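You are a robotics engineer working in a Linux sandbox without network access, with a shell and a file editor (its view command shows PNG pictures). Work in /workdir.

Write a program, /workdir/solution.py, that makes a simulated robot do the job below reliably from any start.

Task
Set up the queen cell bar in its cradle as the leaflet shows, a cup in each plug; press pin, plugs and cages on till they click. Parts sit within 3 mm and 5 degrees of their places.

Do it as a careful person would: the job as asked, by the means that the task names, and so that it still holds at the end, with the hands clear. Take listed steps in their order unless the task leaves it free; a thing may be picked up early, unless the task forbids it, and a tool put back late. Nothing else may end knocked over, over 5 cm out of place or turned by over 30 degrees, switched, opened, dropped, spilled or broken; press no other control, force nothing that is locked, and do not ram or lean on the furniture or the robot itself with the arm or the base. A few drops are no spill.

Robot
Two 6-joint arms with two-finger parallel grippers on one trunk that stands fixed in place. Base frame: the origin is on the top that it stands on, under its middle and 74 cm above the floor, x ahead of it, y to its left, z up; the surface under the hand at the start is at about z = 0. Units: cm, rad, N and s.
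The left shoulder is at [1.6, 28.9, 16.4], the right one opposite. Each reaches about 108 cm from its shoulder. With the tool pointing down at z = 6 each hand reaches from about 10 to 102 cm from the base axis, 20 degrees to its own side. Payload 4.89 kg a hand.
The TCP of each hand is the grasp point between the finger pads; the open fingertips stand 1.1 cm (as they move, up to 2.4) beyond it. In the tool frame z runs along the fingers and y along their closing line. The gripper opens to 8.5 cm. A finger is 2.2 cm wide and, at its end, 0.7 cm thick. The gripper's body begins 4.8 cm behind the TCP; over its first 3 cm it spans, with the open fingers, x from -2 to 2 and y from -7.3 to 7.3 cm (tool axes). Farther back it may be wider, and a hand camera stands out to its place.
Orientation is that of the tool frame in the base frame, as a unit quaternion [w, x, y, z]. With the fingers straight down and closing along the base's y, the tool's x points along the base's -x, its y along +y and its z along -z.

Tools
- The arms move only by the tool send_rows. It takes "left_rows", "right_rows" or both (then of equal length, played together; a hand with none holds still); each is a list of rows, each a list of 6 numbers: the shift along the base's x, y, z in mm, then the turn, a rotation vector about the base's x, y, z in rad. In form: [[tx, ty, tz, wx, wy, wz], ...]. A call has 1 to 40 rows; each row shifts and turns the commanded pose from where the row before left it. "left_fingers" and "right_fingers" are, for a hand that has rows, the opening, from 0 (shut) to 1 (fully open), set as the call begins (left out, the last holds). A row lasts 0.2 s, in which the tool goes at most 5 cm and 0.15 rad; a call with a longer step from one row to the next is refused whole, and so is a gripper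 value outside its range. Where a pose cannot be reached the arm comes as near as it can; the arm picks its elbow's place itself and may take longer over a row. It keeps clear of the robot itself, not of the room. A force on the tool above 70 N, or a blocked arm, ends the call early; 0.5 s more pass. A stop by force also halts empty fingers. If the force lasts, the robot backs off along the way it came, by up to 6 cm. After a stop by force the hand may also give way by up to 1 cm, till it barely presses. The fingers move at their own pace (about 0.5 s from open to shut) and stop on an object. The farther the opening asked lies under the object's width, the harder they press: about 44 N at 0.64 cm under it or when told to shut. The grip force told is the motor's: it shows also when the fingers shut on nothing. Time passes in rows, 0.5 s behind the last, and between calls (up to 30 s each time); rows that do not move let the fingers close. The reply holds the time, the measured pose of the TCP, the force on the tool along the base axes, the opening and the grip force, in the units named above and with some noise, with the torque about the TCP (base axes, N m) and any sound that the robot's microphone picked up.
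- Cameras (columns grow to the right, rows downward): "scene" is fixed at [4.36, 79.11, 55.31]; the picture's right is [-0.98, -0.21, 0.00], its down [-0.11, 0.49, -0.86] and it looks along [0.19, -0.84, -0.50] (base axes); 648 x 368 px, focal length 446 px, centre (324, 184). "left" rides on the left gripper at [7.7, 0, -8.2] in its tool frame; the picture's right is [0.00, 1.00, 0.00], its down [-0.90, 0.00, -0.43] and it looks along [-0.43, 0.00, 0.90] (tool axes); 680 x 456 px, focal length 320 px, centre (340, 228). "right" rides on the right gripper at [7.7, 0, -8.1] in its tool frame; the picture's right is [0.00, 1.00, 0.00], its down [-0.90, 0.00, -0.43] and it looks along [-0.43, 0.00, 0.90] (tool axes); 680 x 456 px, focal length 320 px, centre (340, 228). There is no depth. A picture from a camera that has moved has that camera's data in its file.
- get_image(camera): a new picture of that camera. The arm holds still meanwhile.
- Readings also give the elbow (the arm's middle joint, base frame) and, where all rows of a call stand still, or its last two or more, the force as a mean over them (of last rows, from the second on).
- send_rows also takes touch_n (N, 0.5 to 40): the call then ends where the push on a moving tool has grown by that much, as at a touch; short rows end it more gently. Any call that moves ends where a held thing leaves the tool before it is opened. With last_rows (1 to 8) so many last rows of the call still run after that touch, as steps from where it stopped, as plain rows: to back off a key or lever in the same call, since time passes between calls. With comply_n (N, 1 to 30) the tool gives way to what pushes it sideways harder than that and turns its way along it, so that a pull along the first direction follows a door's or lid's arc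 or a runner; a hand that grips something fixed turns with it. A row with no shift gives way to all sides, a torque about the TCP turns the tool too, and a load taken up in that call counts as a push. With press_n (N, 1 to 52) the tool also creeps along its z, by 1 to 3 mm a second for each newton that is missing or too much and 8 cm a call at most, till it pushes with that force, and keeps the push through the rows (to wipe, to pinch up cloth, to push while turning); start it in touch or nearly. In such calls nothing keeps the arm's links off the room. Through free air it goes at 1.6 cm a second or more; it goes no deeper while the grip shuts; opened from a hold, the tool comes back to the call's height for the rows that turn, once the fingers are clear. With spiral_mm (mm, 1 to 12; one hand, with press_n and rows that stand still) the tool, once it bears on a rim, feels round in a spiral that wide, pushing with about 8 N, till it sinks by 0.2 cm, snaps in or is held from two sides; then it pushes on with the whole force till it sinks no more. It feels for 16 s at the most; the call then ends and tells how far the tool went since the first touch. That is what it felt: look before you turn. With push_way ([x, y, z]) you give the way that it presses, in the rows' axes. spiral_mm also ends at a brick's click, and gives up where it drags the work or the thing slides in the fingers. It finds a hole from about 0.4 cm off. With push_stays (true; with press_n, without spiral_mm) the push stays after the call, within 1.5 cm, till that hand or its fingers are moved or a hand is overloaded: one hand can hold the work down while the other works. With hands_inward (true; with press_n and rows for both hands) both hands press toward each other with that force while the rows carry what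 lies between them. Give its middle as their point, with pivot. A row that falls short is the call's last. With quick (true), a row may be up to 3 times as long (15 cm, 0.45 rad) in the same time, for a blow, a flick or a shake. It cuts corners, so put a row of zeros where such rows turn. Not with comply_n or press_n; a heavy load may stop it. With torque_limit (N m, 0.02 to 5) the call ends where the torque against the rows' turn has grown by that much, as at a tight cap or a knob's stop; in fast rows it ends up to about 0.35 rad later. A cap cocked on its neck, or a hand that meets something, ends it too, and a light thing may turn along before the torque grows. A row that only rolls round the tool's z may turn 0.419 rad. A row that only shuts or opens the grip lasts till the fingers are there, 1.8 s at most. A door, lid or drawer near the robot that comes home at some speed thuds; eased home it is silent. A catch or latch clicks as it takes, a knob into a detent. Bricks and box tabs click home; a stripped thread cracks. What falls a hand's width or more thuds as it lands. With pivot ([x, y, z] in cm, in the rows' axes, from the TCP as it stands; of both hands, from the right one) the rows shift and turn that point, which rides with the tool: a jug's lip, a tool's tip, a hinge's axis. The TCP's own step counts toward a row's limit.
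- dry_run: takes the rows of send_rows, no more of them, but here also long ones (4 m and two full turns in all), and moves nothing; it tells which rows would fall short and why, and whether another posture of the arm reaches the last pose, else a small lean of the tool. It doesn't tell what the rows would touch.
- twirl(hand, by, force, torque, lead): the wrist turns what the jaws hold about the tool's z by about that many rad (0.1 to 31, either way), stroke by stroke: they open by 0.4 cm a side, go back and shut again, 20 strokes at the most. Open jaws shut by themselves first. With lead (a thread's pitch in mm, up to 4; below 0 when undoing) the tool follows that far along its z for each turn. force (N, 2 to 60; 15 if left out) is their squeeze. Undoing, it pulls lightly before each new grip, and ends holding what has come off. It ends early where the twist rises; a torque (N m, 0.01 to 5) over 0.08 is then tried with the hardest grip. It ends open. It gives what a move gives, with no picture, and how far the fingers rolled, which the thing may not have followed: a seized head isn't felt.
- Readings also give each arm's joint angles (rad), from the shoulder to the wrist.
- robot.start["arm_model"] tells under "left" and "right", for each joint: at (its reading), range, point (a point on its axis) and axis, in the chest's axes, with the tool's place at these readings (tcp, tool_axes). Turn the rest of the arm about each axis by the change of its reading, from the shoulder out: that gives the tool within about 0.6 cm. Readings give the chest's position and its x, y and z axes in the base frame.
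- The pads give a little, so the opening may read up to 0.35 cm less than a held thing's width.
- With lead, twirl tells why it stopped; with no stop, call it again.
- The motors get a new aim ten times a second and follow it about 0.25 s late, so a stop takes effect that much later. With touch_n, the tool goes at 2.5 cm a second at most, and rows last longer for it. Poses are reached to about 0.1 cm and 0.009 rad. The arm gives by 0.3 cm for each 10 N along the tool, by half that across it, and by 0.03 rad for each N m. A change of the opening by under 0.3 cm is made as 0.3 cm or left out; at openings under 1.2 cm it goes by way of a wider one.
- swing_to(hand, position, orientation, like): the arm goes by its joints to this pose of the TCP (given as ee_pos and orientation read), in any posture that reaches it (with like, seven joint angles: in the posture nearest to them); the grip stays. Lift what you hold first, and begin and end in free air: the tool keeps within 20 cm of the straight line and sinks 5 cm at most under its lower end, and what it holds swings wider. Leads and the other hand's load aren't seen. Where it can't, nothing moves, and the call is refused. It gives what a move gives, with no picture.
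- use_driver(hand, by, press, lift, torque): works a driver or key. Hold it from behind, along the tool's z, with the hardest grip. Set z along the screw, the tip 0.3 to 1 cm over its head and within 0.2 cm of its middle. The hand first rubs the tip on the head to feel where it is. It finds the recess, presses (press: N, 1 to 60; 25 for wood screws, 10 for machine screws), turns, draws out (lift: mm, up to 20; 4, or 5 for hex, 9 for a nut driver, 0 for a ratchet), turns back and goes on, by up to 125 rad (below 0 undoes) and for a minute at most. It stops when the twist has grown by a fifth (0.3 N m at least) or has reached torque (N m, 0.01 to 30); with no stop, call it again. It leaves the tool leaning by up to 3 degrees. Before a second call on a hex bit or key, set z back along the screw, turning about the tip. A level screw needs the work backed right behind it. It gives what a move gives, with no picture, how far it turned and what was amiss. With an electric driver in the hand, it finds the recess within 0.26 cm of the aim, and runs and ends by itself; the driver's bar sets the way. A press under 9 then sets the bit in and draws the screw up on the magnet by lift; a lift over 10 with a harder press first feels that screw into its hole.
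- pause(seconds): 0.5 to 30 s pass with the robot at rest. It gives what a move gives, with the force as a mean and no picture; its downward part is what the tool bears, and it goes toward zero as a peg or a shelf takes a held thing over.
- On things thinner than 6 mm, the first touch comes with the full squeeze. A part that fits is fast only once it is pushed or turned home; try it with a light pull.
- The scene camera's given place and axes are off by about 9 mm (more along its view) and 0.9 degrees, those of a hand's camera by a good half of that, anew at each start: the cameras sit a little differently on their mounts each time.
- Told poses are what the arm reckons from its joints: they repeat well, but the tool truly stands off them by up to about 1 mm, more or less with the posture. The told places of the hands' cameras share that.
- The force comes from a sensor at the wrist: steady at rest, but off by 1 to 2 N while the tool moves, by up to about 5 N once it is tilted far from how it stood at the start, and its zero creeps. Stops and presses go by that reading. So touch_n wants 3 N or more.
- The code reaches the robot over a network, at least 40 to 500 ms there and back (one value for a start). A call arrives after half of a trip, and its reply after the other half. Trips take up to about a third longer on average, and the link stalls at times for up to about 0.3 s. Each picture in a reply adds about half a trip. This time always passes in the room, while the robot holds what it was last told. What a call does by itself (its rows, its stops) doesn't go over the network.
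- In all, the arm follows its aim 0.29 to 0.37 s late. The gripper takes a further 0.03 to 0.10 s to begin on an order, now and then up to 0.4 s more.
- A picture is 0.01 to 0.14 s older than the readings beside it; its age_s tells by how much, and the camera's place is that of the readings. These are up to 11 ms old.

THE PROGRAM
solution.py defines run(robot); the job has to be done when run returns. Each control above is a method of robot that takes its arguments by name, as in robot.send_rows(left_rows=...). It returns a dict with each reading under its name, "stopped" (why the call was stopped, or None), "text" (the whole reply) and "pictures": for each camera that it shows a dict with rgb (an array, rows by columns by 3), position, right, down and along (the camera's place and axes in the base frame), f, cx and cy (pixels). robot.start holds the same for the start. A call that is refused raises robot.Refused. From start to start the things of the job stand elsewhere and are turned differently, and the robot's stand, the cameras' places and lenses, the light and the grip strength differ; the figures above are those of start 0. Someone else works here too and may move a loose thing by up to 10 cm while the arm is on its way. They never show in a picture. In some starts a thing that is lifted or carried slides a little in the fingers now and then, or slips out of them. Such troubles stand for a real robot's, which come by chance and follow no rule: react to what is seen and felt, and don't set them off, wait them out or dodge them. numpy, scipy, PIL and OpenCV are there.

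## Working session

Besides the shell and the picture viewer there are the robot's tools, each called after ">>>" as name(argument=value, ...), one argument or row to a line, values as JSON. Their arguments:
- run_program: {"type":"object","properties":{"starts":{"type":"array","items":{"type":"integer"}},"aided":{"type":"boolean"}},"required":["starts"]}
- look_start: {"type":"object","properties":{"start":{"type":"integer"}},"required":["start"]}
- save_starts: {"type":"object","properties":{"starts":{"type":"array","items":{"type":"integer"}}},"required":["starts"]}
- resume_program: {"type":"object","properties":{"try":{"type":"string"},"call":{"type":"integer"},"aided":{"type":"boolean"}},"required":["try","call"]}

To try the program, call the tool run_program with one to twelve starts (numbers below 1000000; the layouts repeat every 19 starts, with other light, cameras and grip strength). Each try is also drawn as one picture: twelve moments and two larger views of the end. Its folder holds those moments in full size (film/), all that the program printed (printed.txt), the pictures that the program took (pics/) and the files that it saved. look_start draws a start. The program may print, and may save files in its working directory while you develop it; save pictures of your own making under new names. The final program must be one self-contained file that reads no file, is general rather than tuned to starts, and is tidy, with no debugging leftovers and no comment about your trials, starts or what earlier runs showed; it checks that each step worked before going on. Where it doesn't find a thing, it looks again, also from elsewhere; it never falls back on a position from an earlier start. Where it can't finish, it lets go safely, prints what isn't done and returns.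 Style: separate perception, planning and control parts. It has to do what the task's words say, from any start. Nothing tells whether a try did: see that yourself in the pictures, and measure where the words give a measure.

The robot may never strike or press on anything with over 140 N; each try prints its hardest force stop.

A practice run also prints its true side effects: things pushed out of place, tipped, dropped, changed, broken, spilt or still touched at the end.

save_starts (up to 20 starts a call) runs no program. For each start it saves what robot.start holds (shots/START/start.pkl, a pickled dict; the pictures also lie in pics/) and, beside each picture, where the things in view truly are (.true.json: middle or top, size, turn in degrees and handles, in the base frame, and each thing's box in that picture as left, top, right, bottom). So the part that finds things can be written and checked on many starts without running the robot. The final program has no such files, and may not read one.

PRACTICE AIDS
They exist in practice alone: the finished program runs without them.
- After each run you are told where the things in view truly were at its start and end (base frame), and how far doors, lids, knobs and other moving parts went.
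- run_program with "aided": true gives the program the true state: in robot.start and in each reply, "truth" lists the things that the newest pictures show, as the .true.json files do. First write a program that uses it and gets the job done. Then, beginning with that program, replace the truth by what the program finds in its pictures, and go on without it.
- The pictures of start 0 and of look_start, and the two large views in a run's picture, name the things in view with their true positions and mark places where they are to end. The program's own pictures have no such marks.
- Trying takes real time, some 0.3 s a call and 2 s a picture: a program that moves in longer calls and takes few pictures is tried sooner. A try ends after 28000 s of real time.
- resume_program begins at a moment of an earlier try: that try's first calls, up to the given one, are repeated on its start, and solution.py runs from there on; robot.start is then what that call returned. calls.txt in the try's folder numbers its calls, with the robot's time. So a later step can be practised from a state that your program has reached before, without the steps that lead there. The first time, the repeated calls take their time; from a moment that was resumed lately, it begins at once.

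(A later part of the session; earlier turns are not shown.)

```bash
cd /workdir && cat src/c_world.py src/c_locate.py
```

```text
class Bench:
    """What the pictures have shown of the table and the things on it."""

    LOW_CLUTTER, TALL_CLUTTER = 1.9, 27.0

    def __init__(self, cradle, leaflet):
        self.cradle = cradle
        self.fixed = [Thing(CRADLE, cradle)] + ([leaflet] if leaflet else [])
        self.loose, self.seated = [], []
        self.mirages = []  # finds that a closer look did not bear out
        self.out_of_bounds = np.zeros((0, 3))  # where a fallen thing may stand, till it is found
        self.bare = np.zeros(TableMap.POINTS.shape[:2], bool)
        self.covered = self.bare.copy()

    @property
    def things(self):
        return self.fixed + self.seated + self.loose

    @staticmethod
    def places(shape):
        return (0,) if shape in (BAR, PIN) else BAR.RINGS

    def is_taken(self, shape, seat):
        return any(thing.shape is shape and np.linalg.norm(thing.pose.p - seat.p) < 2 for thing in self.seated)

    def open_seats(self, shape):
        seats = [self.cradle @ level_pose(x, 0, RAIL_TOP + shape.home) for x in self.places(shape)]
        return [seat for seat in seats if not self.is_taken(shape, seat)]

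    def loose_ones(self, shape):
        return [thing for thing in self.loose if thing.shape is shape]

    def uncovered_cups(self):
        return [cup for cup in self.seated if cup.shape is CUP and not self.is_taken(CAGE, cup.pose)]

    def cradle_places(self):
        return [self.cradle.apply(np.array([x, 0.0, 0.0])) for x in (0, 11, -11)]

    def from_cradle(self, points):
        """How far the nearest of some points lies beside the cradle."""
        beyond = np.abs(self.cradle.inverse().apply(points)[..., :2]) - CRADLE.boxes[0][1][:2]
        return np.linalg.norm(beyond.clip(0), axis=-1).min()

    def strays(self):
        """The loose round parts that lie on the cradle."""
        return [thing for thing in self.loose if thing.shape is not BAR and self.from_cradle(thing.spheres[:, :3]) == 0]

    def seat_under(self, thing):
        """The open seat in which a loose thing stands, or None."""
        return next((seat for seat in self.open_seats(thing.shape) if thing.pose.axis[2] > 0.95
                     and np.linalg.norm((thing.pose.p - seat.p) * (1, 1, 0.3)) < 0.4), None)

    @contextlib.contextmanager
    def fenced_off(self, point, height):
        """Counts the space round a point and over the cradle as taken, up to a height."""
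        levels = np.arange(max(height, 1), 0, -2.5)
        grid = np.array(offsets(np.arange(-18, 19, 2.0), np.arange(-8, 9, 2.0), levels))[:, :3]
        self.out_of_bounds = np.vstack([self.cradle.apply(grid), point * (1, 1, 0) + grid * (0.55, 1.25, 1)])
        yield
        self.out_of_bounds = np.zeros((0, 3))

    def take_in(self, view):
        """Brings the loose things and the map of the table up to date with a picture."""
        hidden = view.blocked | view.silhouette(self.fixed + self.seated, 2)
        self.loose = [thing for thing in self.loose if not self.is_gone(view, thing, hidden)]
        for thing in find_parts(view, hidden):
            self.note(self.likeliest(view, thing, hidden))
        pixels = view.project(TableMap.POINTS)
        shown = view.inside(pixels) & ~view.read(hidden, pixels)
        shown &= unit(view.pose.p - TableMap.POINTS)[..., 2] > 0.5
        table = view.read(opened(view.colours["table"], 3), pixels)
        self.bare |= shown & table
        self.covered |= shown & ~table & ~view.read(view.silhouette(self.loose, 3), pixels)

    @staticmethod
    def is_gone(view, thing, hidden):
        if view.detail_at(thing.middle) < 4.5 or view.shows(thing.cloud).mean() < 0.3:
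            return False
        outline = view.silhouette([thing])
        place = outline & ~hidden
        return place.sum() > 0.5 * outline.sum() and opened(view.colours["table"], 3)[place].mean() > 0.7

    def likeliest(self, view, thing, hidden):
        """A new find, unless the pose known from earlier pictures explains this one about as well."""
        known = [locate_resting(view, old, hidden) for old in self.loose_ones(thing.shape)
                 if old.overlaps(thing) and old.detail > 0]
        if known and known[0].support > locate_resting(view, thing, hidden).support - 0.06:
            return known[0].thing
        return thing

    def note(self, thing):
        """Enters a sighting, unless a closer one of the same place stands."""
        rivals = [old for old in self.loose if old.overlaps(thing) and old.shape is not BAR]
        for old in rivals:
            has_moved = old.shape is thing.shape and np.linalg.norm(old.middle - thing.middle) > 0.8
            if old.detail > 1.3 * thing.detail and not has_moved:
                return
        if thing.detail <= 3.5 or self.is_mirage(thing):
            return
        if rivals:
            self.loose = [old for old in self.loose if old not in rivals] + [thing]
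        else:
            self.enter(thing)

    def enter(self, thing):
        """Adds a loose thing, which accounts for the table being covered there."""
        self.loose.append(thing)
        for x, y, _, radius in thing.spheres:
            self.covered &= np.hypot(TableMap.POINTS[..., 0] - x, TableMap.POINTS[..., 1] - y) > radius + 0.8

    def is_mirage(self, thing):
        return any(map(thing.is_like, self.mirages))

    def is_plausible(self, thing):
        """Whether a find is hard to mistake: it rests as such things do, or is the bar, or lies on the cradle."""
        return thing.is_usual or thing.shape is BAR or self.from_cradle(thing.cloud) == 0

    def confirmed(self, view, old):
        """The loose thing at a known place, with its pose from a close picture; None if that does not bear it out."""
        thing = next((thing for thing in self.loose_ones(old.shape) if thing.overlaps(old)), None)
        if not thing:
            return None
        sighting = locate_closely(view, thing, self.fixed[:1] + self.seated)
        if not sighting or sighting.support < (0.4 if self.is_plausible(sighting.thing) else 0.55):
            self.loose.remove(thing)
            self.mirages += [thing] * (thing.shape is not BAR)
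            return None
        thing.pose, thing.detail = sighting.thing.pose, sighting.thing.detail
        return thing

    def table_cells(self):
        """The oblong of cells that the table fills."""
        rows, columns = (np.flatnonzero(self.bare.sum(axis) > 12) for axis in (1, 0))
        return np.s_[rows[0]:rows[-1] + 1, columns[0]:columns[-1] + 1]

    def is_over_table(self, points):
        low, high = TableMap.POINTS[self.table_cells()][(0, -1), (0, -1), :2]
        return ((points[:, :2] > low - 1) & (points[:, :2] < high)).all(1)

    def clutter(self):
        """Points on whatever else stands on the table, and on the wall behind it; wide things count as tall."""
        cells = self.table_cells()
        points = TableMap.POINTS[cells]
        mask = cv2.morphologyEx((self.covered & ~self.bare)[cells].astype(np.uint8), cv2.MORPH_OPEN,
                                np.ones((2, 2), np.uint8), anchor=(0, 0)) > 0
        mask = (self.covered & ~self.bare)[cells] & grown(mask, 3)
        wide = opened(np.pad(mask, 1), 7 / TableMap.PITCH)[1:-1, 1:-1]
        layers = [points[mask] + z * UP for z in np.linspace(0.3, self.LOW_CLUTTER, 4)]
        layers += [points[::3, ::3][wide[::3, ::3]] + z * UP for z in np.linspace(3, self.TALL_CLUTTER, 17)]
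        layers += [points[-1, ::3] + z * UP for z in np.arange(0, 70, 1.5)]
        return np.vstack(layers)

    def obstacles(self, without=None):
        things = [thing for thing in self.things if thing is not without]
        return np.vstack([thing.cloud for thing in things] + [self.clutter(), self.out_of_bounds])


@dataclass(eq=False)
class Sighting:
    """A thing fitted to pictures, with how far it moved from the guess and the matches of its edges."""

    thing: Thing
    offset: np.ndarray
    matches: list

    @property
    def support(self):
        """From 0 to 1, how well its edges agree with the pictures."""
        support = np.concatenate([match.support for match in self.matches])
        return support.sum() / (len(support) + 0.05 * self.matches[0].expected)

    @property
    def evidence(self):
        """Like the support, but growing with the edges explained, so that it tells a round part's ends apart."""
        shape = self.thing.shape
        gains = [(match.support - 0.45).sum() / len(shape.rims[0][0])
                 + (lattice_contrast(match.view, self.thing) if shape is CAGE else 0) for match in self.matches]
        return np.mean(gains)

    @property
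    def is_telling(self):
        """Any strip of wood may pass for the bar unless its rings are in sight."""
        return self.thing.shape is not BAR or sum((match.points[:, 2] > 1.5).sum() for match in self.matches) > 35

    def outdoes(self, other):
        return self.evidence > other.evidence + 0.12 and self.support > other.support - 0.03

    def is_in(self, seat):
        """Whether no part of it stands clearly higher than it does in its seat."""
        rise = self.thing.cloud[:, 2].max() - Thing(self.thing.shape, seat).cloud[:, 2].max()
        return rise < 0.35 and np.linalg.norm(self.thing.pose.p - seat.p) < 0.6


def locate(view, thing, frame, spread, starts, blocked, others=(), doubt=0.0):
    """Fits a thing that may have shifted along, and turned about, the axes of a frame.

    spread tells how freely it moves in each of the six ways; the search begins at the best of the starts.
    """
    local = frame.inverse() @ thing.pose

    def pose_of(x):
        return frame @ Pose(x[:3], turn(x[3:])) @ local

    def promise(x):
        match = EdgeMatch(view, Thing(thing.shape, pose_of(x)), 4, blocked)
        return (match.weights * np.exp(-(match.offsets / 3) ** 2)).sum() / (len(match.points) + 10)

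    def merit(sighting):
        moved = np.linalg.norm(sighting.offset * (1, 1, 1, 2, 2, 2))
        return sighting.support - 0.04 * moved - doubt * min(1.0, moved / 0.5)

    sightings = []
    for start in [np.zeros(6)] + sorted(np.array(starts, float), key=promise)[-5:]:
        x, matches = refine([view], thing.shape, pose_of, start, spread, (4, 3, 2, 2), [blocked], others)
        sightings.append(Sighting(Thing(thing.shape, pose_of(x), view.detail_at(thing.middle)), x, matches))
    return max(sightings, key=merit)


def offsets(x=(0,), y=(0,), z=(0,), roll=(0,), pitch=(0,), yaw=(0,)):
    return list(itertools.product(x, y, z, roll, pitch, yaw))


def locate_resting(view, thing, blocked, others=()):
    """A thing that rests at about its known place."""
    steps = (-0.5, -0.25, 0, 0.25, 0.5)
    turns = LOCKED if thing.shape is not BAR and thing.stance != LYING else 0.2
    return locate(view, thing, level_pose(*thing.middle), [0.5, 0.5, LOCKED, LOCKED, LOCKED, turns],
                  offsets(x=steps, y=steps), blocked, others)


def locate_closely(view, thing, others):
    """Like locate_resting, but mindful of poses that look much alike.

    A round part may be the other way round.  The bar may be one ring further along; then None is returned.
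    """
    sighting = locate_resting(view, thing, view.blocked, others)
    if thing.shape is not BAR:
        flipped = locate_resting(view, thing.flipped, view.blocked, others)
        return flipped if flipped.outdoes(sighting) else sighting
    shifted = [Thing(BAR, thing.pose @ level_pose(x, 0, 0)) for x in (6, -6, 7, -7) if thing.pose.axis[2] > 0.999]
    is_sure = all(locate_resting(view, other, view.blocked, others).support < sighting.support - 0.05
                  for other in shifted)
    return sighting if is_sure else None


def locate_held(view, thing):
    """A thing between the pads: it can only have slid along them or turned about their closing line.

    One picture shows a slide in one direction only.  It is taken to be downward,
    unless that is along the line of sight.
    """
    centre, closing = view.tool.apply(UP * (fingertip(view.opening) - 0.6)), view.tool.R[:, 1]
    across, down = unit(np.cross(closing, centre - view.pose.p)), unit(closing * closing[2] - UP)
    way = down if abs(down @ across) > 0.45 else across
    pads = Pose(centre, np.column_stack([way, closing, np.cross(way, closing)]))
    pitches = (-0.06, 0, 0.06) if thing.shape is BAR else (-0.3, -0.15, 0, 0.15, 0.3)
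    return locate(view, thing, pads, [0.1, 0.02, LOCKED, 0.002, 0.05, 0.002],
                  offsets(x=np.linspace(-1.2, 1.2, 17), pitch=pitches), np.zeros(view.size, bool), doubt=0.2)


def locate_seated(view, thing, blocked):
    """A round part in its seat, or perched on it."""
    return locate(view, thing, thing.pose, [0.015, 0.015, 0.2, 0.01, 0.01, LOCKED],
                  offsets(z=np.arange(0.2, 1.1, 0.2)), blocked)


def locate_freely(views, thing, others):
    """A thing fitted in all six ways to several pictures."""
    shape = thing.shape
    frame = Pose(thing.middle, thing.pose.R)

    def pose_of(x):
        return frame @ Pose(x[:3], turn(x[3:])) @ Pose(-shape.middle, np.eye(3))

    spread = [0.3] * 4 + ([0.04, 0.04] if shape is BAR else [0.3, LOCKED])
    x, matches = refine(views, shape, pose_of, np.zeros(6), spread, (5, 4, 3, 2, 2), None, others)
    return Sighting(Thing(shape, pose_of(x), max(view.detail_at(thing.middle) for view in views)), x, matches)
```

>>> run_program(
  starts=[500001,500002,500003,500004,500005,500006,500007,500008,500009,500010,500011,500012],
)

```text
start 500001: the program ran to its end; ended at 942 s after 568 calls; force stops 0; side effects: none; picture: runs/032_start500001/film.png
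truly, at the start (base frame, cm): cell bar middle [16.9, 5.5, 0.9], turned -114.0 degrees; cell cup middle [47.7, 4.6, 0.9], turned -45.0 degrees; cell cup middle [51.1, 30.1, 0.9], turned 148.0 degrees; cup plug middle [38.4, 9.0, 1.1], turned -104.0 degrees; queen cage middle [45.8, -32.1, 1.5], turned -79.0 degrees; cup plug middle [35.1, 22.2, 1.1], turned 77.0 degrees; queen cage middle [22.7, -33.6, 1.5], turned -15.0 degrees; cup plug middle [42.9, 4.3, 1.1], turned 161.0 degrees; queen cage middle [49.7, -47.3, 1.5], turned 64.0 degrees; cup plug middle [24.9, -21.2, 1.1], turned 54.0 degrees; queen cage middle [46.5, -13.8, 1.5], turned 94.0 degrees; year pin middle [32.2, -26.8, 0.8], turned 92.0 degrees; leaflet middle [64.5, -7.0, 13.3], turned -96.0 degrees; top bar middle [49.9, 50.5, 0.9], turned -90.0 degrees
truly, at the end (base frame, cm): cell bar middle [37.5, -10.0, 3.5], turned 90.0 degrees; cell cup middle [37.5, -13.5, 6.2], turned -60.0 degrees; cell cup middle [37.5, -6.4, 6.2], turned 172.0 degrees; cell cup middle [37.5, -19.5, 6.2], turned 103.0 degrees; cell cup middle [37.6, -0.4, 6.2], turned -140.0 degrees; cup plug middle [37.5, -0.5, 4.8], turned -73.0 degrees; queen cage middle [37.5, -6.5, 7.2], turned 46.0 degrees; cup plug middle [37.5, -19.5, 4.8], turned 32.0 degrees; queen cage middle [37.5, -13.5, 7.2], turned 18.0 degrees; cup plug middle [37.5, -6.5, 4.8], turned -63.0 degrees; queen cage middle [37.5, -0.5, 7.2], turned 58.0 degrees; cup plug middle [37.5, -13.5, 4.8], turned 39.0 degrees; queen cage middle [37.5, -19.5, 7.2], turned 46.0 degrees; year pin middle [37.5, -10.0, 3.8], turned 75.0 degrees
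While seating a bar: the left arm fell short (stopped in row 4 (left hand): the held thing left the tool; the commanded pose is now the measured one).
While seating a cage: it lies otherwise than planned for.
The cell bar is set up.

start 500002: the program ran to its end; ended at 1437 s after 547 calls; force stops 0; side effects: none; picture: runs/032_start500002/film.png
truly, at the start (base frame, cm): cell bar middle [16.6, -16.3, 0.9], turned 34.0 degrees; cell cup middle [34.8, 3.7, 0.9], turned 74.0 degrees; cell cup middle [58.9, 9.7, 0.9], turned 46.0 degrees; cell cup middle [31.7, 16.5, 0.9], turned 7.0 degrees; cell cup middle [17.8, 13.5, 0.9], turned -110.0 degrees; cup plug middle [48.7, 8.4, 1.1], turned -104.0 degrees; queen cage middle [28.6, -68.7, 1.5], turned -156.0 degrees; cup plug middle [35.3, 23.2, 1.1], turned 5.0 degrees; queen cage middle [38.4, -51.7, 1.5], turned 14.0 degrees; cup plug middle [29.5, 10.5, 1.1], turned -26.0 degrees; queen cage middle [46.6, -17.0, 1.5], turned 109.0 degrees; cup plug middle [47.3, -24.7, 1.1], turned 138.0 degrees; queen cage middle [45.8, -38.1, 1.5], turned 46.0 degrees; year pin middle [47.4, -47.2, 0.8], turned 103.0 degrees; leaflet middle [64.5, -19.8, 13.3], turned -91.0 degrees
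truly, at the end (base frame, cm): cell bar middle [37.5, -20.0, 3.5], turned 90.0 degrees; cell cup middle [37.6, -10.5, 6.2], turned 31.0 degrees; queen cage middle [7.5, -2.9, 1.5], turned -48.0 degrees; cup plug middle [37.5, -29.5, 4.8], turned -55.0 degrees; queen cage middle [37.5, -29.5, 7.2], turned 44.0 degrees; queen cage middle [37.5, -23.5, 7.2], turned 31.0 degrees; cup plug middle [37.5, -10.5, 4.8], turned 168.0 degrees; queen cage middle [37.5, -16.5, 7.2], turned 74.0 degrees; year pin middle [37.5, -20.0, 3.8], turned -91.0 degrees
While seating a cage: the right arm fell short (stopped in row 7 (right hand): the held thing left the tool; the commanded pose is now the measured one).
While seating a cage: no hand has room to take it.
While seating a cage: no hand has room to take it.
While seating a cage: no hand has room to take it.
While seating a cage: no hand has room to take it.
While seating a cage: no hand has room to take it.
While seating a cage: no hand has room to take it.
While seating a cage: no hand has room to take it.
While seating a cage: no hand has room to take it.
While seating a cage: no hand has room to take it.
While seating a cage: no hand has room to take it.
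While seating a cage: no hand has room to take it.
While seating a cage: no hand has room to take it.
While seating a cage: no hand has room to take it.
While seating a cage: no hand has room to take it.
While seating a cage: no hand has room to take it.
Stopped: a cage could not be seated.  Not seated: 1 x cage.

start 500003: the program ran to its end; ended at 756 s after 470 calls; force stops 0; side effects: none; picture: runs/032_start500003/film.png
truly, at the start (base frame, cm): cell bar middle [32.3, 12.7, 0.9], turned 80.0 degrees; cell cup middle [47.3, 15.5, 0.9], turned 45.0 degrees; cell cup middle [44.5, -10.8, 0.9], turned -37.0 degrees; cup plug middle [57.6, 30.7, 1.1], turned 104.0 degrees; queen cage middle [48.6, -25.7, 1.5], turned 14.0 degrees; cup plug middle [47.2, 1.8, 1.1], turned -87.0 degrees; queen cage middle [37.8, -30.0, 1.5], turned -30.0 degrees; cup plug middle [23.0, -3.6, 1.1], turned -35.0 degrees; queen cage middle [50.7, -35.6, 1.5], turned 84.0 degrees; cup plug middle [16.0, 33.6, 1.1], turned -36.0 degrees; queen cage middle [37.6, -39.5, 1.5], turned -44.0 degrees; year pin middle [57.9, -32.9, 0.8], turned 43.0 degrees; leaflet middle [66.6, -1.8, 13.3], turned -93.0 degrees
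truly, at the end (base frame, cm): cell bar middle [37.5, -10.0, 3.5], turned 90.0 degrees; cell cup middle [37.5, -13.5, 6.2], turned -160.0 degrees; cell cup middle [37.5, -19.5, 6.2], turned 15.0 degrees; cell cup middle [37.5, -6.5, 6.2], turned -136.0 degrees; cup plug middle [37.5, -6.5, 4.8], turned 28.0 degrees; queen cage middle [37.5, -0.5, 7.2], turned 105.0 degrees; cup plug middle [37.5, -13.5, 4.8], turned -42.0 degrees; queen cage middle [37.5, -6.5, 7.2], turned 30.0 degrees; cup plug middle [37.5, -19.5, 4.8], turned -79.0 degrees; queen cage middle [37.5, -19.5, 7.2], turned 32.0 degrees; cup plug middle [37.5, -0.5, 4.8], turned -4.0 degrees; queen cage middle [37.5, -13.5, 7.2], turned 29.0 degrees; year pin middle [37.5, -10.0, 3.9], turned 90.0 degrees
The cell bar is set up.

start 500004: the program ran to its end; ended at 760 s after 501 calls; force stops 0; side effects: none; picture: runs/032_start500004/film.png
truly, at the start (base frame, cm): cell bar middle [21.9, -23.5, 0.9], turned 77.0 degrees; cell cup middle [48.3, 0.6, 0.9], turned -151.0 degrees; cell cup middle [47.1, 9.3, 0.9], turned 25.0 degrees; cup plug middle [17.1, 4.7, 1.1], turned 133.0 degrees; queen cage middle [51.1, -25.8, 1.5], turned -92.0 degrees; cup plug middle [29.3, 35.8, 1.1], turned -63.0 degrees; queen cage middle [32.6, -23.8, 1.5], turned -165.0 degrees; cup plug middle [15.9, 31.4, 1.1], turned 176.0 degrees; queen cage middle [58.0, -29.9, 1.5], turned -69.0 degrees; cup plug middle [43.4, 16.0, 1.1], turned -178.0 degrees; leaflet middle [65.7, -0.8, 13.3], turned -85.0 degrees
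truly, at the end (base frame, cm): cell bar middle [37.5, 0.0, 3.5], turned 90.0 degrees; cell cup middle [37.5, -9.4, 6.2], turned -166.0 degrees; cell cup middle [37.5, -3.5, 6.2], turned 10.0 degrees; cell cup middle [37.6, 3.5, 6.2], turned -79.0 degrees; cell cup middle [37.5, 9.5, 6.2], turned 106.0 degrees; cup plug middle [37.5, -9.5, 4.8], turned 132.0 degrees; queen cage middle [37.5, -3.5, 7.2], turned 34.0 degrees; cup plug middle [37.5, 3.5, 4.8], turned -94.0 degrees; queen cage middle [37.5, 9.5, 7.2], turned 44.0 degrees; cup plug middle [37.5, 9.5, 4.8], turned -125.0 degrees; queen cage middle [37.5, -9.5, 7.2], turned 29.0 degrees; cup plug middle [37.5, -3.5, 4.8], turned 142.0 degrees; queen cage middle [37.5, 3.5, 7.2], turned 167.0 degrees; year pin middle [37.5, 0.0, 3.8], turned -88.0 degrees
The cell bar is set up.

start 500005: the program ran to its end; ended at 847 s after 534 calls; force stops 0; side effects: none; picture: runs/032_start500005/film.png
truly, at the start (base frame, cm): cell bar middle [12.4, -19.2, 0.9], turned -163.0 degrees; cell cup middle [23.7, -0.8, 0.9], turned -51.0 degrees; cell cup middle [35.3, 13.5, 0.9], turned -173.0 degrees; cell cup middle [30.1, -22.3, 0.9], turned 59.0 degrees; cell cup middle [34.5, 21.2, 0.9], turned 53.0 degrees; cup plug middle [47.2, 19.4, 1.1], turned -22.0 degrees; queen cage middle [46.9, -44.6, 1.5], turned 159.0 degrees; cup plug middle [31.7, -13.8, 1.1], turned 36.0 degrees; queen cage middle [19.0, -30.2, 1.5], turned 70.0 degrees; cup plug middle [47.3, -2.1, 1.1], turned -142.0 degrees; queen cage middle [48.9, -57.2, 1.5], turned -11.0 degrees; cup plug middle [46.8, -28.5, 1.1], turned -84.0 degrees; queen cage middle [33.6, -38.4, 1.5], turned -19.0 degrees; leaflet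 middle [66.0, -15.2, 13.3], turned -86.0 degrees
truly, at the end (base frame, cm): cell bar middle [37.5, -20.0, 3.5], turned 90.0 degrees; cell cup middle [37.5, -29.5, 6.2], turned 29.0 degrees; cup plug middle [37.5, -29.5, 4.8], turned -68.0 degrees; queen cage middle [37.5, -23.5, 7.2], turned 60.0 degrees; queen cage middle [37.5, -29.5, 7.2], turned 44.0 degrees; queen cage middle [37.5, -16.5, 7.2], turned 57.0 degrees; queen cage middle [37.5, -10.5, 7.2], turned 57.0 degrees; year pin middle [37.5, -20.0, 3.8], turned 56.0 degrees
While seating a plug: it is not where it was seen.
The cell bar is set up.

start 500006: the program ran to its end; ended at 917 s after 504 calls; force stops 0; side effects: none; picture: runs/032_start500006/film.png
truly, at the start (base frame, cm): cell bar middle [29.5, -9.6, 0.9], turned -96.0 degrees; cell cup middle [35.2, 27.3, 0.9], turned 179.0 degrees; cell cup middle [14.5, 18.3, 0.9], turned -156.0 degrees; cell cup middle [14.4, -0.8, 0.9], turned -142.0 degrees; cell cup middle [50.7, 26.0, 0.9], turned 65.0 degrees; cup plug middle [26.0, 16.7, 1.1], turned 78.0 degrees; queen cage middle [23.8, -30.8, 1.5], turned 42.0 degrees; cup plug middle [25.6, 21.7, 1.1], turned -88.0 degrees; queen cage middle [18.8, -12.6, 1.5], turned 46.0 degrees; cup plug middle [20.6, -2.3, 1.1], turned 69.0 degrees; cup plug middle [45.3, 29.2, 1.1], turned -167.0 degrees; queen cage middle [43.0, -4.2, 1.5], turned 94.0 degrees; year pin middle [37.3, -39.1, 0.8], turned -56.0 degrees; leaflet middle [65.4, -2.3, 13.3], turned -91.0 degrees
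truly, at the end (base frame, cm): cell bar middle [37.5, -5.0, 3.5], turned -90.0 degrees; cell cup middle [37.6, -14.6, 6.2], turned 135.0 degrees; cell cup middle [37.6, 4.5, 6.2], turned 174.0 degrees; cell cup middle [37.5, -1.5, 6.2], turned -37.0 degrees; cell cup middle [37.5, -8.6, 6.2], turned 20.0 degrees; cup plug middle [37.5, -8.5, 4.8], turned 32.0 degrees; queen cage middle [37.5, -14.5, 7.2], turned 43.0 degrees; cup plug middle [37.5, -1.5, 4.8], turned -149.0 degrees; queen cage middle [37.5, -8.5, 7.2], turned 164.0 degrees; cup plug middle [37.5, 4.5, 4.8], turned 68.0 degrees; queen cage middle [37.5, -1.5, 7.2], turned 165.0 degrees; cup plug middle [37.5, -14.5, 4.8], turned 133.0 degrees; queen cage middle [37.5, 4.5, 7.2], turned -108.0 degrees; year pin middle [37.5, -5.0, 3.8], turned -91.0 degrees
The cell bar is set up.

start 500007: the program ran to its end; ended at 810 s after 490 calls; force stops 0; side effects: none; picture: runs/032_start500007/film.png
truly, at the start (base frame, cm): cell bar middle [43.5, -24.4, 0.9], turned -90.0 degrees; cell cup middle [42.9, 27.3, 0.9], turned 112.0 degrees; cup plug middle [2.7, 12.4, 1.1], turned 78.0 degrees; queen cage middle [33.0, -30.6, 1.5], turned 57.0 degrees; cup plug middle [52.0, 37.5, 1.1], turned -162.0 degrees; queen cage middle [10.4, -10.6, 1.5], turned -150.0 degrees; cup plug middle [29.2, 25.5, 1.1], turned 119.0 degrees; queen cage middle [35.3, -48.1, 1.5], turned 115.0 degrees; cup plug middle [43.9, -3.6, 1.1], turned 8.0 degrees; queen cage middle [19.3, -25.8, 1.5], turned 83.0 degrees; year pin middle [25.8, -6.4, 0.8], turned 173.0 degrees; leaflet middle [58.5, -8.9, 13.3], turned -87.0 degrees
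truly, at the end (base frame, cm): cell bar middle [32.5, -5.0, 3.5], turned -90.0 degrees; cell cup middle [32.5, -14.5, 6.2], turned 67.0 degrees; queen cage middle [32.5, -8.5, 7.2], turned 44.0 degrees; cup plug middle [32.5, -14.5, 4.8], turned 123.0 degrees; queen cage middle [32.5, 4.5, 7.2], turned 75.0 degrees; queen cage middle [32.5, -1.5, 7.2], turned 55.0 degrees; queen cage middle [32.5, -14.5, 7.2], turned 46.0 degrees; year pin middle [32.5, -5.0, 3.8], turned -76.0 degrees
The cell bar is set up.

start 500008: the program ran to its end; ended at 832 s after 468 calls; force stops 0; side effects: none; picture: runs/032_start500008/film.png
truly, at the start (base frame, cm): cell bar middle [22.6, -12.1, 0.9], turned 62.0 degrees; cell cup middle [55.7, 19.1, 0.9], turned 100.0 degrees; cell cup middle [16.6, 8.1, 0.9], turned -32.0 degrees; cell cup middle [21.8, 34.0, 0.9], turned 35.0 degrees; cell cup middle [32.9, 31.1, 0.9], turned 75.0 degrees; cup plug middle [24.7, 5.6, 1.1], turned -41.0 degrees; queen cage middle [44.3, -16.1, 1.5], turned 60.0 degrees; cup plug middle [30.2, 9.2, 1.1], turned 129.0 degrees; queen cage middle [31.1, -44.3, 1.5], turned 159.0 degrees; cup plug middle [38.0, 25.7, 1.1], turned 116.0 degrees; queen cage middle [43.1, -28.8, 1.5], turned 12.0 degrees; cup plug middle [23.4, 15.5, 1.1], turned -111.0 degrees; queen cage middle [45.5, -38.7, 1.5], turned 172.0 degrees; leaflet middle [63.9, -19.5, 13.3], turned -96.0 degrees
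truly, at the end (base frame, cm): cell bar middle [37.5, -10.0, 3.5], turned 90.0 degrees; cell cup middle [37.5, -0.5, 6.2], turned 19.0 degrees; cell cup middle [37.4, -6.5, 6.2], turned 29.0 degrees; queen cage middle [37.5, -13.5, 7.2], turned 31.0 degrees; cup plug middle [37.5, -6.5, 4.8], turned 85.0 degrees; queen cage middle [37.5, -0.5, 7.2], turned 33.0 degrees; cup plug middle [37.5, -0.5, 4.8], turned 71.0 degrees; queen cage middle [37.5, -6.5, 7.2], turned -178.0 degrees; queen cage middle [37.5, -19.5, 7.2], turned -60.0 degrees; year pin middle [37.5, -10.0, 3.8], turned 91.0 degrees
The cell bar is set up.

start 500009: the program ran to its end; ended at 968 s after 554 calls; force stops 0; side effects: none; picture: runs/032_start500009/film.png
truly, at the start (base frame, cm): cell bar middle [23.5, 5.4, 0.9], turned 79.0 degrees; cell cup middle [41.5, 5.1, 0.9], turned -69.0 degrees; cup plug middle [43.6, 31.0, 1.1], turned 52.0 degrees; queen cage middle [31.8, -34.2, 1.5], turned -110.0 degrees; cup plug middle [26.2, 31.0, 1.1], turned -150.0 degrees; queen cage middle [19.8, -17.3, 1.5], turned -5.0 degrees; cup plug middle [47.2, 22.5, 1.1], turned -116.0 degrees; queen cage middle [8.4, -6.7, 1.5], turned 84.0 degrees; cup plug middle [14.9, 3.6, 1.1], turned 111.0 degrees; queen cage middle [38.2, -25.1, 1.5], turned 18.0 degrees; year pin middle [18.1, -28.7, 0.8], turned 107.0 degrees; leaflet middle [57.6, -3.1, 13.3], turned -98.0 degrees
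truly, at the end (base frame, cm): cell bar middle [32.5, -5.0, 3.5], turned 90.0 degrees; cell cup middle [32.6, -14.4, 6.2], turned -84.0 degrees; cell cup middle [32.6, -1.5, 6.2], turned 28.0 degrees; cell cup middle [32.6, -8.4, 6.2], turned -125.0 degrees; cup plug middle [32.5, -8.5, 4.8], turned 64.0 degrees; queen cage middle [32.5, 4.5, 7.2], turned 61.0 degrees; queen cage middle [32.5, -14.5, 7.2], turned -68.0 degrees; cup plug middle [32.5, -14.5, 4.8], turned -162.0 degrees; queen cage middle [32.5, -1.5, 7.2], turned 28.0 degrees; queen cage middle [32.5, -8.5, 7.2], turned 61.0 degrees; year pin middle [32.5, -5.0, 3.8], turned 78.0 degrees
The cell bar is set up.

start 500010: the program ran to its end; ended at 925 s after 534 calls; force stops 0; side effects: none; picture: runs/032_start500010/film.png
truly, at the start (base frame, cm): cell bar middle [20.1, 0.2, 0.9], turned -98.0 degrees; cell cup middle [49.0, -3.6, 0.9], turned -100.0 degrees; cup plug middle [49.1, 24.9, 1.1], turned -51.0 degrees; queen cage middle [28.6, -11.0, 1.5], turned -110.0 degrees; cup plug middle [44.6, 26.0, 1.1], turned 12.0 degrees; queen cage middle [38.5, -23.5, 1.5], turned 51.0 degrees; cup plug middle [37.4, 22.5, 1.1], turned 95.0 degrees; queen cage middle [25.9, -43.5, 1.5], turned 161.0 degrees; cup plug middle [47.1, 12.3, 1.1], turned -55.0 degrees; queen cage middle [49.6, -20.2, 1.5], turned -94.0 degrees; year pin middle [42.6, -14.9, 0.8], turned -18.0 degrees; leaflet middle [64.7, 6.6, 13.3], turned -95.0 degrees; top bar middle [49.9, 60.5, 0.9], turned -90.0 degrees; top bar middle [44.6, 60.5, 0.9], turned -90.0 degrees; top bar middle [39.3, 60.5, 0.9], turned -90.0 degrees
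truly, at the end (base frame, cm): cell bar middle [37.5, 0.0, 3.5], turned -90.0 degrees; cell cup middle [37.5, -9.5, 6.2], turned -116.0 degrees; cell cup middle [37.5, -3.5, 6.2], turned 78.0 degrees; cell cup middle [37.5, 3.5, 6.2], turned 172.0 degrees; cell cup middle [37.5, 9.5, 6.2], turned 138.0 degrees; cup plug middle [37.5, -3.5, 4.8], turned -126.0 degrees; queen cage middle [37.5, 3.5, 7.2], turned 89.0 degrees; cup plug middle [37.5, -9.5, 4.8], turned -49.0 degrees; queen cage middle [37.5, -3.5, 7.2], turned 59.0 degrees; cup plug middle [37.5, 9.5, 4.8], turned 66.0 degrees; queen cage middle [37.5, 9.5, 7.2], turned 41.0 degrees; cup plug middle [37.5, 3.5, 4.8], turned -91.0 degrees; queen cage middle [37.5, -9.5, 7.2], turned 43.0 degrees; year pin middle [37.5, 0.0, 3.8], turned 124.0 degrees
While seating a plug: the fingers shut to 1.36 cm on what should be 2.10 cm wide.
The cell bar is set up.

start 500011: the program ran to its end; ended at 863 s after 564 calls; force stops 0; side effects: none; picture: runs/032_start500011/film.png
truly, at the start (base frame, cm): cell bar middle [22.2, 19.7, 0.9], turned -100.0 degrees; cell cup middle [54.0, -8.7, 0.9], turned -116.0 degrees; cell cup middle [46.1, 4.1, 0.9], turned 126.0 degrees; cell cup middle [48.1, -1.0, 0.9], turned 98.0 degrees; cup plug middle [34.9, 25.4, 1.1], turned 143.0 degrees; queen cage middle [21.0, -11.1, 1.5], turned 29.0 degrees; cup plug middle [30.6, 1.9, 1.1], turned 93.0 degrees; queen cage middle [51.7, -16.3, 1.5], turned 134.0 degrees; cup plug middle [45.3, 32.3, 1.1], turned 29.0 degrees; queen cage middle [44.3, -7.2, 1.5], turned 64.0 degrees; cup plug middle [30.1, -18.9, 1.1], turned 163.0 degrees; queen cage middle [36.9, -41.6, 1.5], turned 167.0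 degrees; year pin middle [50.8, -38.1, 0.8], turned 92.0 degrees; leaflet middle [68.1, -12.6, 13.3], turned -89.0 degrees; top bar middle [49.9, 50.5, 0.9], turned -90.0 degrees; top bar middle [44.6, 50.5, 0.9], turned -90.0 degrees
truly, at the end (base frame, cm): cell bar middle [37.5, -10.0, 3.5], turned -90.0 degrees; queen cage middle [37.5, -13.5, 7.2], turned 166.0 degrees; queen cage middle [37.5, -19.5, 7.2], turned -44.0 degrees; queen cage middle [37.5, -6.5, 7.2], turned 29.0 degrees; cup plug middle [37.5, -13.5, 4.8], turned -139.0 degrees; queen cage middle [37.5, -0.5, 7.2], turned 58.0 degrees; year pin middle [37.5, -10.0, 3.8], turned 169.0 degrees
While seating a pin: the fingers shut to 0.00 cm on what should be 1.58 cm wide.
The cell bar is set up.

start 500012: the program ran to its end; ended at 1055 s after 665 calls; force stops 0; side effects: none; picture: runs/032_start500012/film.png
truly, at the start (base frame, cm): cell bar middle [21.4, -15.1, 0.9], turned 102.0 degrees; queen cage middle [41.1, -16.6, 1.5], turned 77.0 degrees; cup plug middle [47.1, 12.7, 1.1], turned 152.0 degrees; queen cage middle [19.4, -35.0, 1.5], turned -179.0 degrees; cup plug middle [21.6, 6.0, 1.1], turned -68.0 degrees; queen cage middle [44.3, -26.2, 1.5], turned 24.0 degrees; cup plug middle [16.9, 16.2, 1.1], turned 166.0 degrees; queen cage middle [39.5, 0.3, 1.5], turned -68.0 degrees; leaflet middle [61.8, 1.0, 13.3], turned -93.0 degrees; top bar middle [44.9, 60.5, 0.9], turned -90.0 degrees; top bar middle [39.6, 60.5, 0.9], turned -90.0 degrees
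truly, at the end (base frame, cm): cell bar middle [32.5, 0.0, 3.5], turned 90.0 degrees; cell cup middle [32.6, -9.5, 6.2], turned 89.0 degrees; cell cup middle [32.6, -3.5, 6.2], turned 36.0 degrees; cell cup middle [32.5, 3.5, 6.2], turned -157.0 degrees; cell cup middle [32.6, 9.5, 6.2], turned -47.0 degrees; queen cage middle [32.5, -9.5, 7.2], turned 44.0 degrees; cup plug middle [32.5, -9.5, 4.8], turned 166.0 degrees; queen cage middle [32.5, 9.5, 7.2], turned 40.0 degrees; cup plug middle [32.5, -3.5, 4.8], turned -54.0 degrees; queen cage middle [32.5, 3.5, 7.2], turned 59.0 degrees; cup plug middle [32.5, 3.5, 4.8], turned 180.0 degrees; queen cage middle [32.5, -3.5, 7.2], turned 45.0 degrees; year pin middle [32.5, 0.0, 3.8], turned 114.0 degrees
While seating a pin: it is not seen in its seat.
While seating a pin: the left arm fell short (stopped in row 25 (left hand): the held thing left the tool; the commanded pose is now the measured one).
While seating a cup: lifting it was cut short.
The cell bar is set up.
```

```bash
cd /workdir && grep -n -B8 -A22 "left the tool" runs/032_start500002/log.txt | cut -c1-230 | head -50; echo; grep -B14 -A14 "not seen in its seat" runs/032_start500012/log.txt | cut -c1-230
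```

```text
146-PLAN t=622.4 cage seat [ 37.57 -29.46   3.6 ] loose 4/4 1.9s right seat at [ 28.88 -68.66   1.5 ] st 0 m=3.54 g=-0.10 w=2.86 pick [ 26. -35.] 1.73 o=4.2 place [-45.  55.] 1.91 o=4.2
147-    send 641.4 right {'right_fingers': 0.4894117647058824} -> [26.86, -69.62, 8.73] F [-3.4, 0.7, 0.2] w 4.16 0.1 {} 
148-  locate_resting #48 cage off [ 0. -0. -0. -0.  0.  0.] sup 0.65 ev 3.67 st 0 0.1s  
149-  locate_resting #48 cage off [ 0.05  0.   -0.    0.   -0.    0.02] sup 0.45 ev -2.52 st 0 0.1s  
150-    send 646.5 right {'touch_n': 6} -> [26.67, -69.86, 3.7] F [-3.9, 0.4, 0.7] w 4.16 0.1 {} 
151-    send 652.6 right {'touch_n': 5} -> [26.7, -69.87, 2.84] F [-3.4, 0.7, 0.7] w 4.16 0.1 {} 
152-    send 654.0 right {'touch_n': 5} -> [26.66, -69.8, 2.71] F [-3.5, 0.4, 0.6] w 4.16 0.0 {} 
153-    send 655.7 right {'right_fingers': 0.25411764705882356} -> [26.73, -69.75, 2.74] F [-3.7, 0.4, 0.7] w 2.93 20.9 {} 
154:    send 661.6 right {} -> [31.28, -54.61, 15.0] F [-0.9, -0.1, 0.3] w 2.11 0.0 {'heard': 'thud'} stopped in row 7 (right hand): the held thing left the tool; the commanded pose is now the measured one
155:SETBACK 661.6 #48 the right arm fell short (stopped in row 7 (right hand): the held thing left the tool; the commanded pose is now the measured one)
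156-FALLEN cage [ 32.36 -54.66  12.7 ] #48
157-    send 669.0 right {'right_fingers': 1.0} -> [35.12, -59.37, 18.45] F [-1.7, -1.5, 0.5] w 8.51 0.1 {} 
158-  find_anyhow cage [49, 50, 51] 4s None
159-  find_anyhow cage [49, 50, 51, 52] 5s None
160-  find_anyhow cage [49, 50, 51, 52, 53] 6s None
161-  search_round cage [ 32.36 -54.66  12.7 ] 4 5 -> False #53 ['[ 38.41 -51.73   1.5 ] st 0 ']
162-PLAN t=704.6 cage seat [ 37.57 -29.46   3.6 ] loose 3/3 0.8s right seat at [ 38.41 -51.73   1.5 ] st 0 m=3.51 g=-0.10 w=2.86 pick [-165.  -35.] 1.71 o=4.2 place [45. 55.] 1.90 o=4.2
163-    send 714.6 right {'right_fingers': 0.4894117647058824} -> [28.19, -57.69, 18.56] F [-1.2, 0.1, 0.2] w 4.2 0.1 {} 
164-  locate_resting #54 cage off [-0.02 -0.   -0.   -0.    0.    0.  ] sup 0.62 ev 2.72 st 0 0.1s  
165-  locate_resting #54 cage off [-0.14 -0.01 -0.   -0.    0.    0.01] sup 0.45 ev -1.86 st 0 0.1s  
166-    send 733.4 right {'touch_n': 6} -> [40.67, -51.16, 3.77] F [2.5, -0.8, 0.9] w 4.2 0.2 {} 
167-    send 735.4 right {'touch_n': 5} -> [40.77, -51.14, 2.78] F [2.3, -0.9, 1.1] w 4.2 0.2 {} 
168-    send 737.0 right {'touch_n': 5} -> [40.78, -51.14, 2.78] F [2.0, -0.5, 1.1] w 4.2 0.1 {} 
169-    send 738.7 right {'right_fingers': 0.25411764705882356} -> [40.67, -51.16, 2.77] F [1.8, -0.5, 0.7] w 2.93 21.4 {} 
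170-  locate_held #55 cage off [ 0.04 -0.01  0.   -0.    0.01 -0.  ] sup 0.55 ev 1.54 st 1 0.1s  GUESS 
171-    send 756.6 right {'touch_n': 4} -> [38.53, -28.56, 10.68] F [3.7, 0.9, 0.7] w 2.93 20.9 {} 
172-    send 763.5 right {'touch_n': 4} -> [38.5, -28.53, 9.64] F [3.2, 0.6, 2.0] w 2.93 21.1 {} stopped in row 9 (right hand): the force on the tool changed by as much as was asked; the commanded pose now l
173-    send 766.0 right {'press_n': 11.25, 'push_way': [0, 0, -1]} -> [38.51, -28.49, 9.62] F [3.9, 0.5, 9.1] w 2.93 21.3 {} 
174-    send 768.6 right {'press_n': 11.25, 'push_way': [0, 0, -1]} -> [38.54, -28.48, 9.59] F [2.7, 0.1, 12.2] w 2.93 20.9 {} 
175-  press_home cage ok=True h=0.11 clicked=False lateral [0.05 0.09]
176-    send 770.7 right {'right_fingers': 0.4894117647058824} -> [38.55, -28.47, 9.61] F [3.4, 0.7, 0.9] w 4.11 0.0 {} 
177-  locate_seated #56 cage off [ 0.    0.   -0.08 -0.   -0.    0.  ] sup 0.74 ev 3.28 st 1 0.0s  

    send 240.2 right {'press_n': 17.1, 'push_way': [0, 0, -1]} -> [32.52, -1.49, 6.29] F [-2.9, -1.5, 16.8] w 1.61 44.3 {} 
    send 244.4 right {'touch_n': 3} -> [32.57, -1.42, 6.62] F [-1.8, -0.4, 1.4] w 1.61 43.4 {} stopped in row 7 (right hand): the force on the tool changed by as much as was asked; the commanded pose now l
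    send 246.7 right {'press_n': 4.1, 'push_way': [0, 0, -1]} -> [32.58, -1.42, 6.59] F [-3.9, -1.5, 3.8] w 1.61 44.1 {} 
    send 251.1 right {'touch_n': 3} -> [32.52, -1.47, 6.56] F [0.0, 0.1, 0.0] w 1.61 43.8 {} stopped in row 8 (right hand): the force on the tool changed by as much as was asked; the commanded pose now l
    send 253.5 right {'press_n': 4.1, 'push_way': [0, 0, -1]} -> [32.53, -1.47, 6.39] F [0.2, 0.1, 2.7] w 1.61 43.5 {} 
    send 255.8 right {'press_n': 17.1, 'push_way': [0, 0, -1]} -> [32.5, -1.46, 6.29] F [-3.2, -1.5, 16.4] w 1.61 43.7 {} 
  press_home pin ok=True h=0.52 clicked=False lateral [-0.02  0.08]
    send 258.2 right {'right_fingers': 0.3388235294117647} -> [32.52, -1.49, 6.34] F [0.3, -0.2, 0.2] w 2.83 0.0 {} 
  locate_seated #31 pin off [ 0.    0.    0.15 -0.    0.   -0.  ] sup 0.22 ev -1.93 st 1 0.0s  
    send 265.3 right {'right_fingers': 1.0} -> [31.7, -0.14, 12.08] F [0.7, -0.5, -0.2] w 8.5 0.2 {} 
  locate_seated #32 pin off [ 0.01  0.    0.84 -0.    0.   -0.  ] sup 0.33 ev -0.86 st 1 0.0s  
  locate_seated #33 pin off [-0.01  0.   -0.1  -0.   -0.    0.  ] sup 0.29 ev -1.20 st 1 0.0s  
  find_anyhow pin [34, 35, 36] 4s [31.99 -1.06  4.43] axis [-0.11 -0.99  0.01] 
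  search_round pin [32.52 -0.08  2.8 ] 1 5 -> True #36 ['[31.99 -1.06  4.43] st 0 ']
SETBACK 286.9 #36 it is not seen in its seat
PLAN t=286.9 pin seat [32.52 -0.08  2.8 ] loose 1/13 11.5s left RELOC at [31.99 -1.06  4.43] st 0 m=2.78 g=0.03 w=1.58 pick [ 84. -15.] 0.82 o=2.9 place [-90. -15.] 1.94 o=2.9
    send 308.1 left {'left_fingers': 0.3388235294117647} -> [8.57, 13.24, 60.14] F [0.3, -0.2, -0.4] w 2.9 0.0 {} 
  locate_resting #37 pin off [-0.01  0.02 -0.   -0.    0.    0.01] sup 0.77 ev 3.07 st 0 0.1s  
  locate_resting #37 pin off [-0.08 -0.68  0.   -0.    0.    0.01] sup 0.56 ev 1.18 st 0 0.1s  
    send 317.4 left {'touch_n': 6} -> [31.9, -1.46, 7.29] F [0.1, 0.1, 0.2] w 2.9 0.0 {} 
    send 322.8 left {'touch_n': 5} -> [31.89, -1.56, 6.32] F [0.0, 0.4, 0.0] w 2.9 0.1 {} 
    send 324.4 left {'left_fingers': 0.0} -> [31.9, -1.55, 6.34] F [-0.2, 0.8, 0.5] w 1.57 43.1 {} 
    send 331.3 left {} -> [19.89, -15.43, 5.72] F [0.4, 0.9, 0.2] w 0.0 32.3 {} stopped in row 25 (left hand): the held thing left the tool; the commanded pose is now the measured one
SETBACK 331.3 #37 the left arm fell short (stopped in row 25 (left hand): the held thing left the tool; the commanded pose is now the measured one)
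FALLEN pin [ 19.93 -16.01   3.81] #37
    send 337.9 left {'left_fingers': 1.0} -> [24.72, -18.73, 14.32] F [-1.1, -0.3, -0.9] w 8.5 0.0 {} 
  search_round pin [ 19.93 -16.01   3.81] 1 5 -> True #38 ['[19.63 -8.02  1.  ] st -1 ']
  bar seen [39, 40, 41] off [-0.01 -0.04 -0.04  0.    0.    0.  ] sup 0.89 in=True rise -0.03 
check_bar True #41
```

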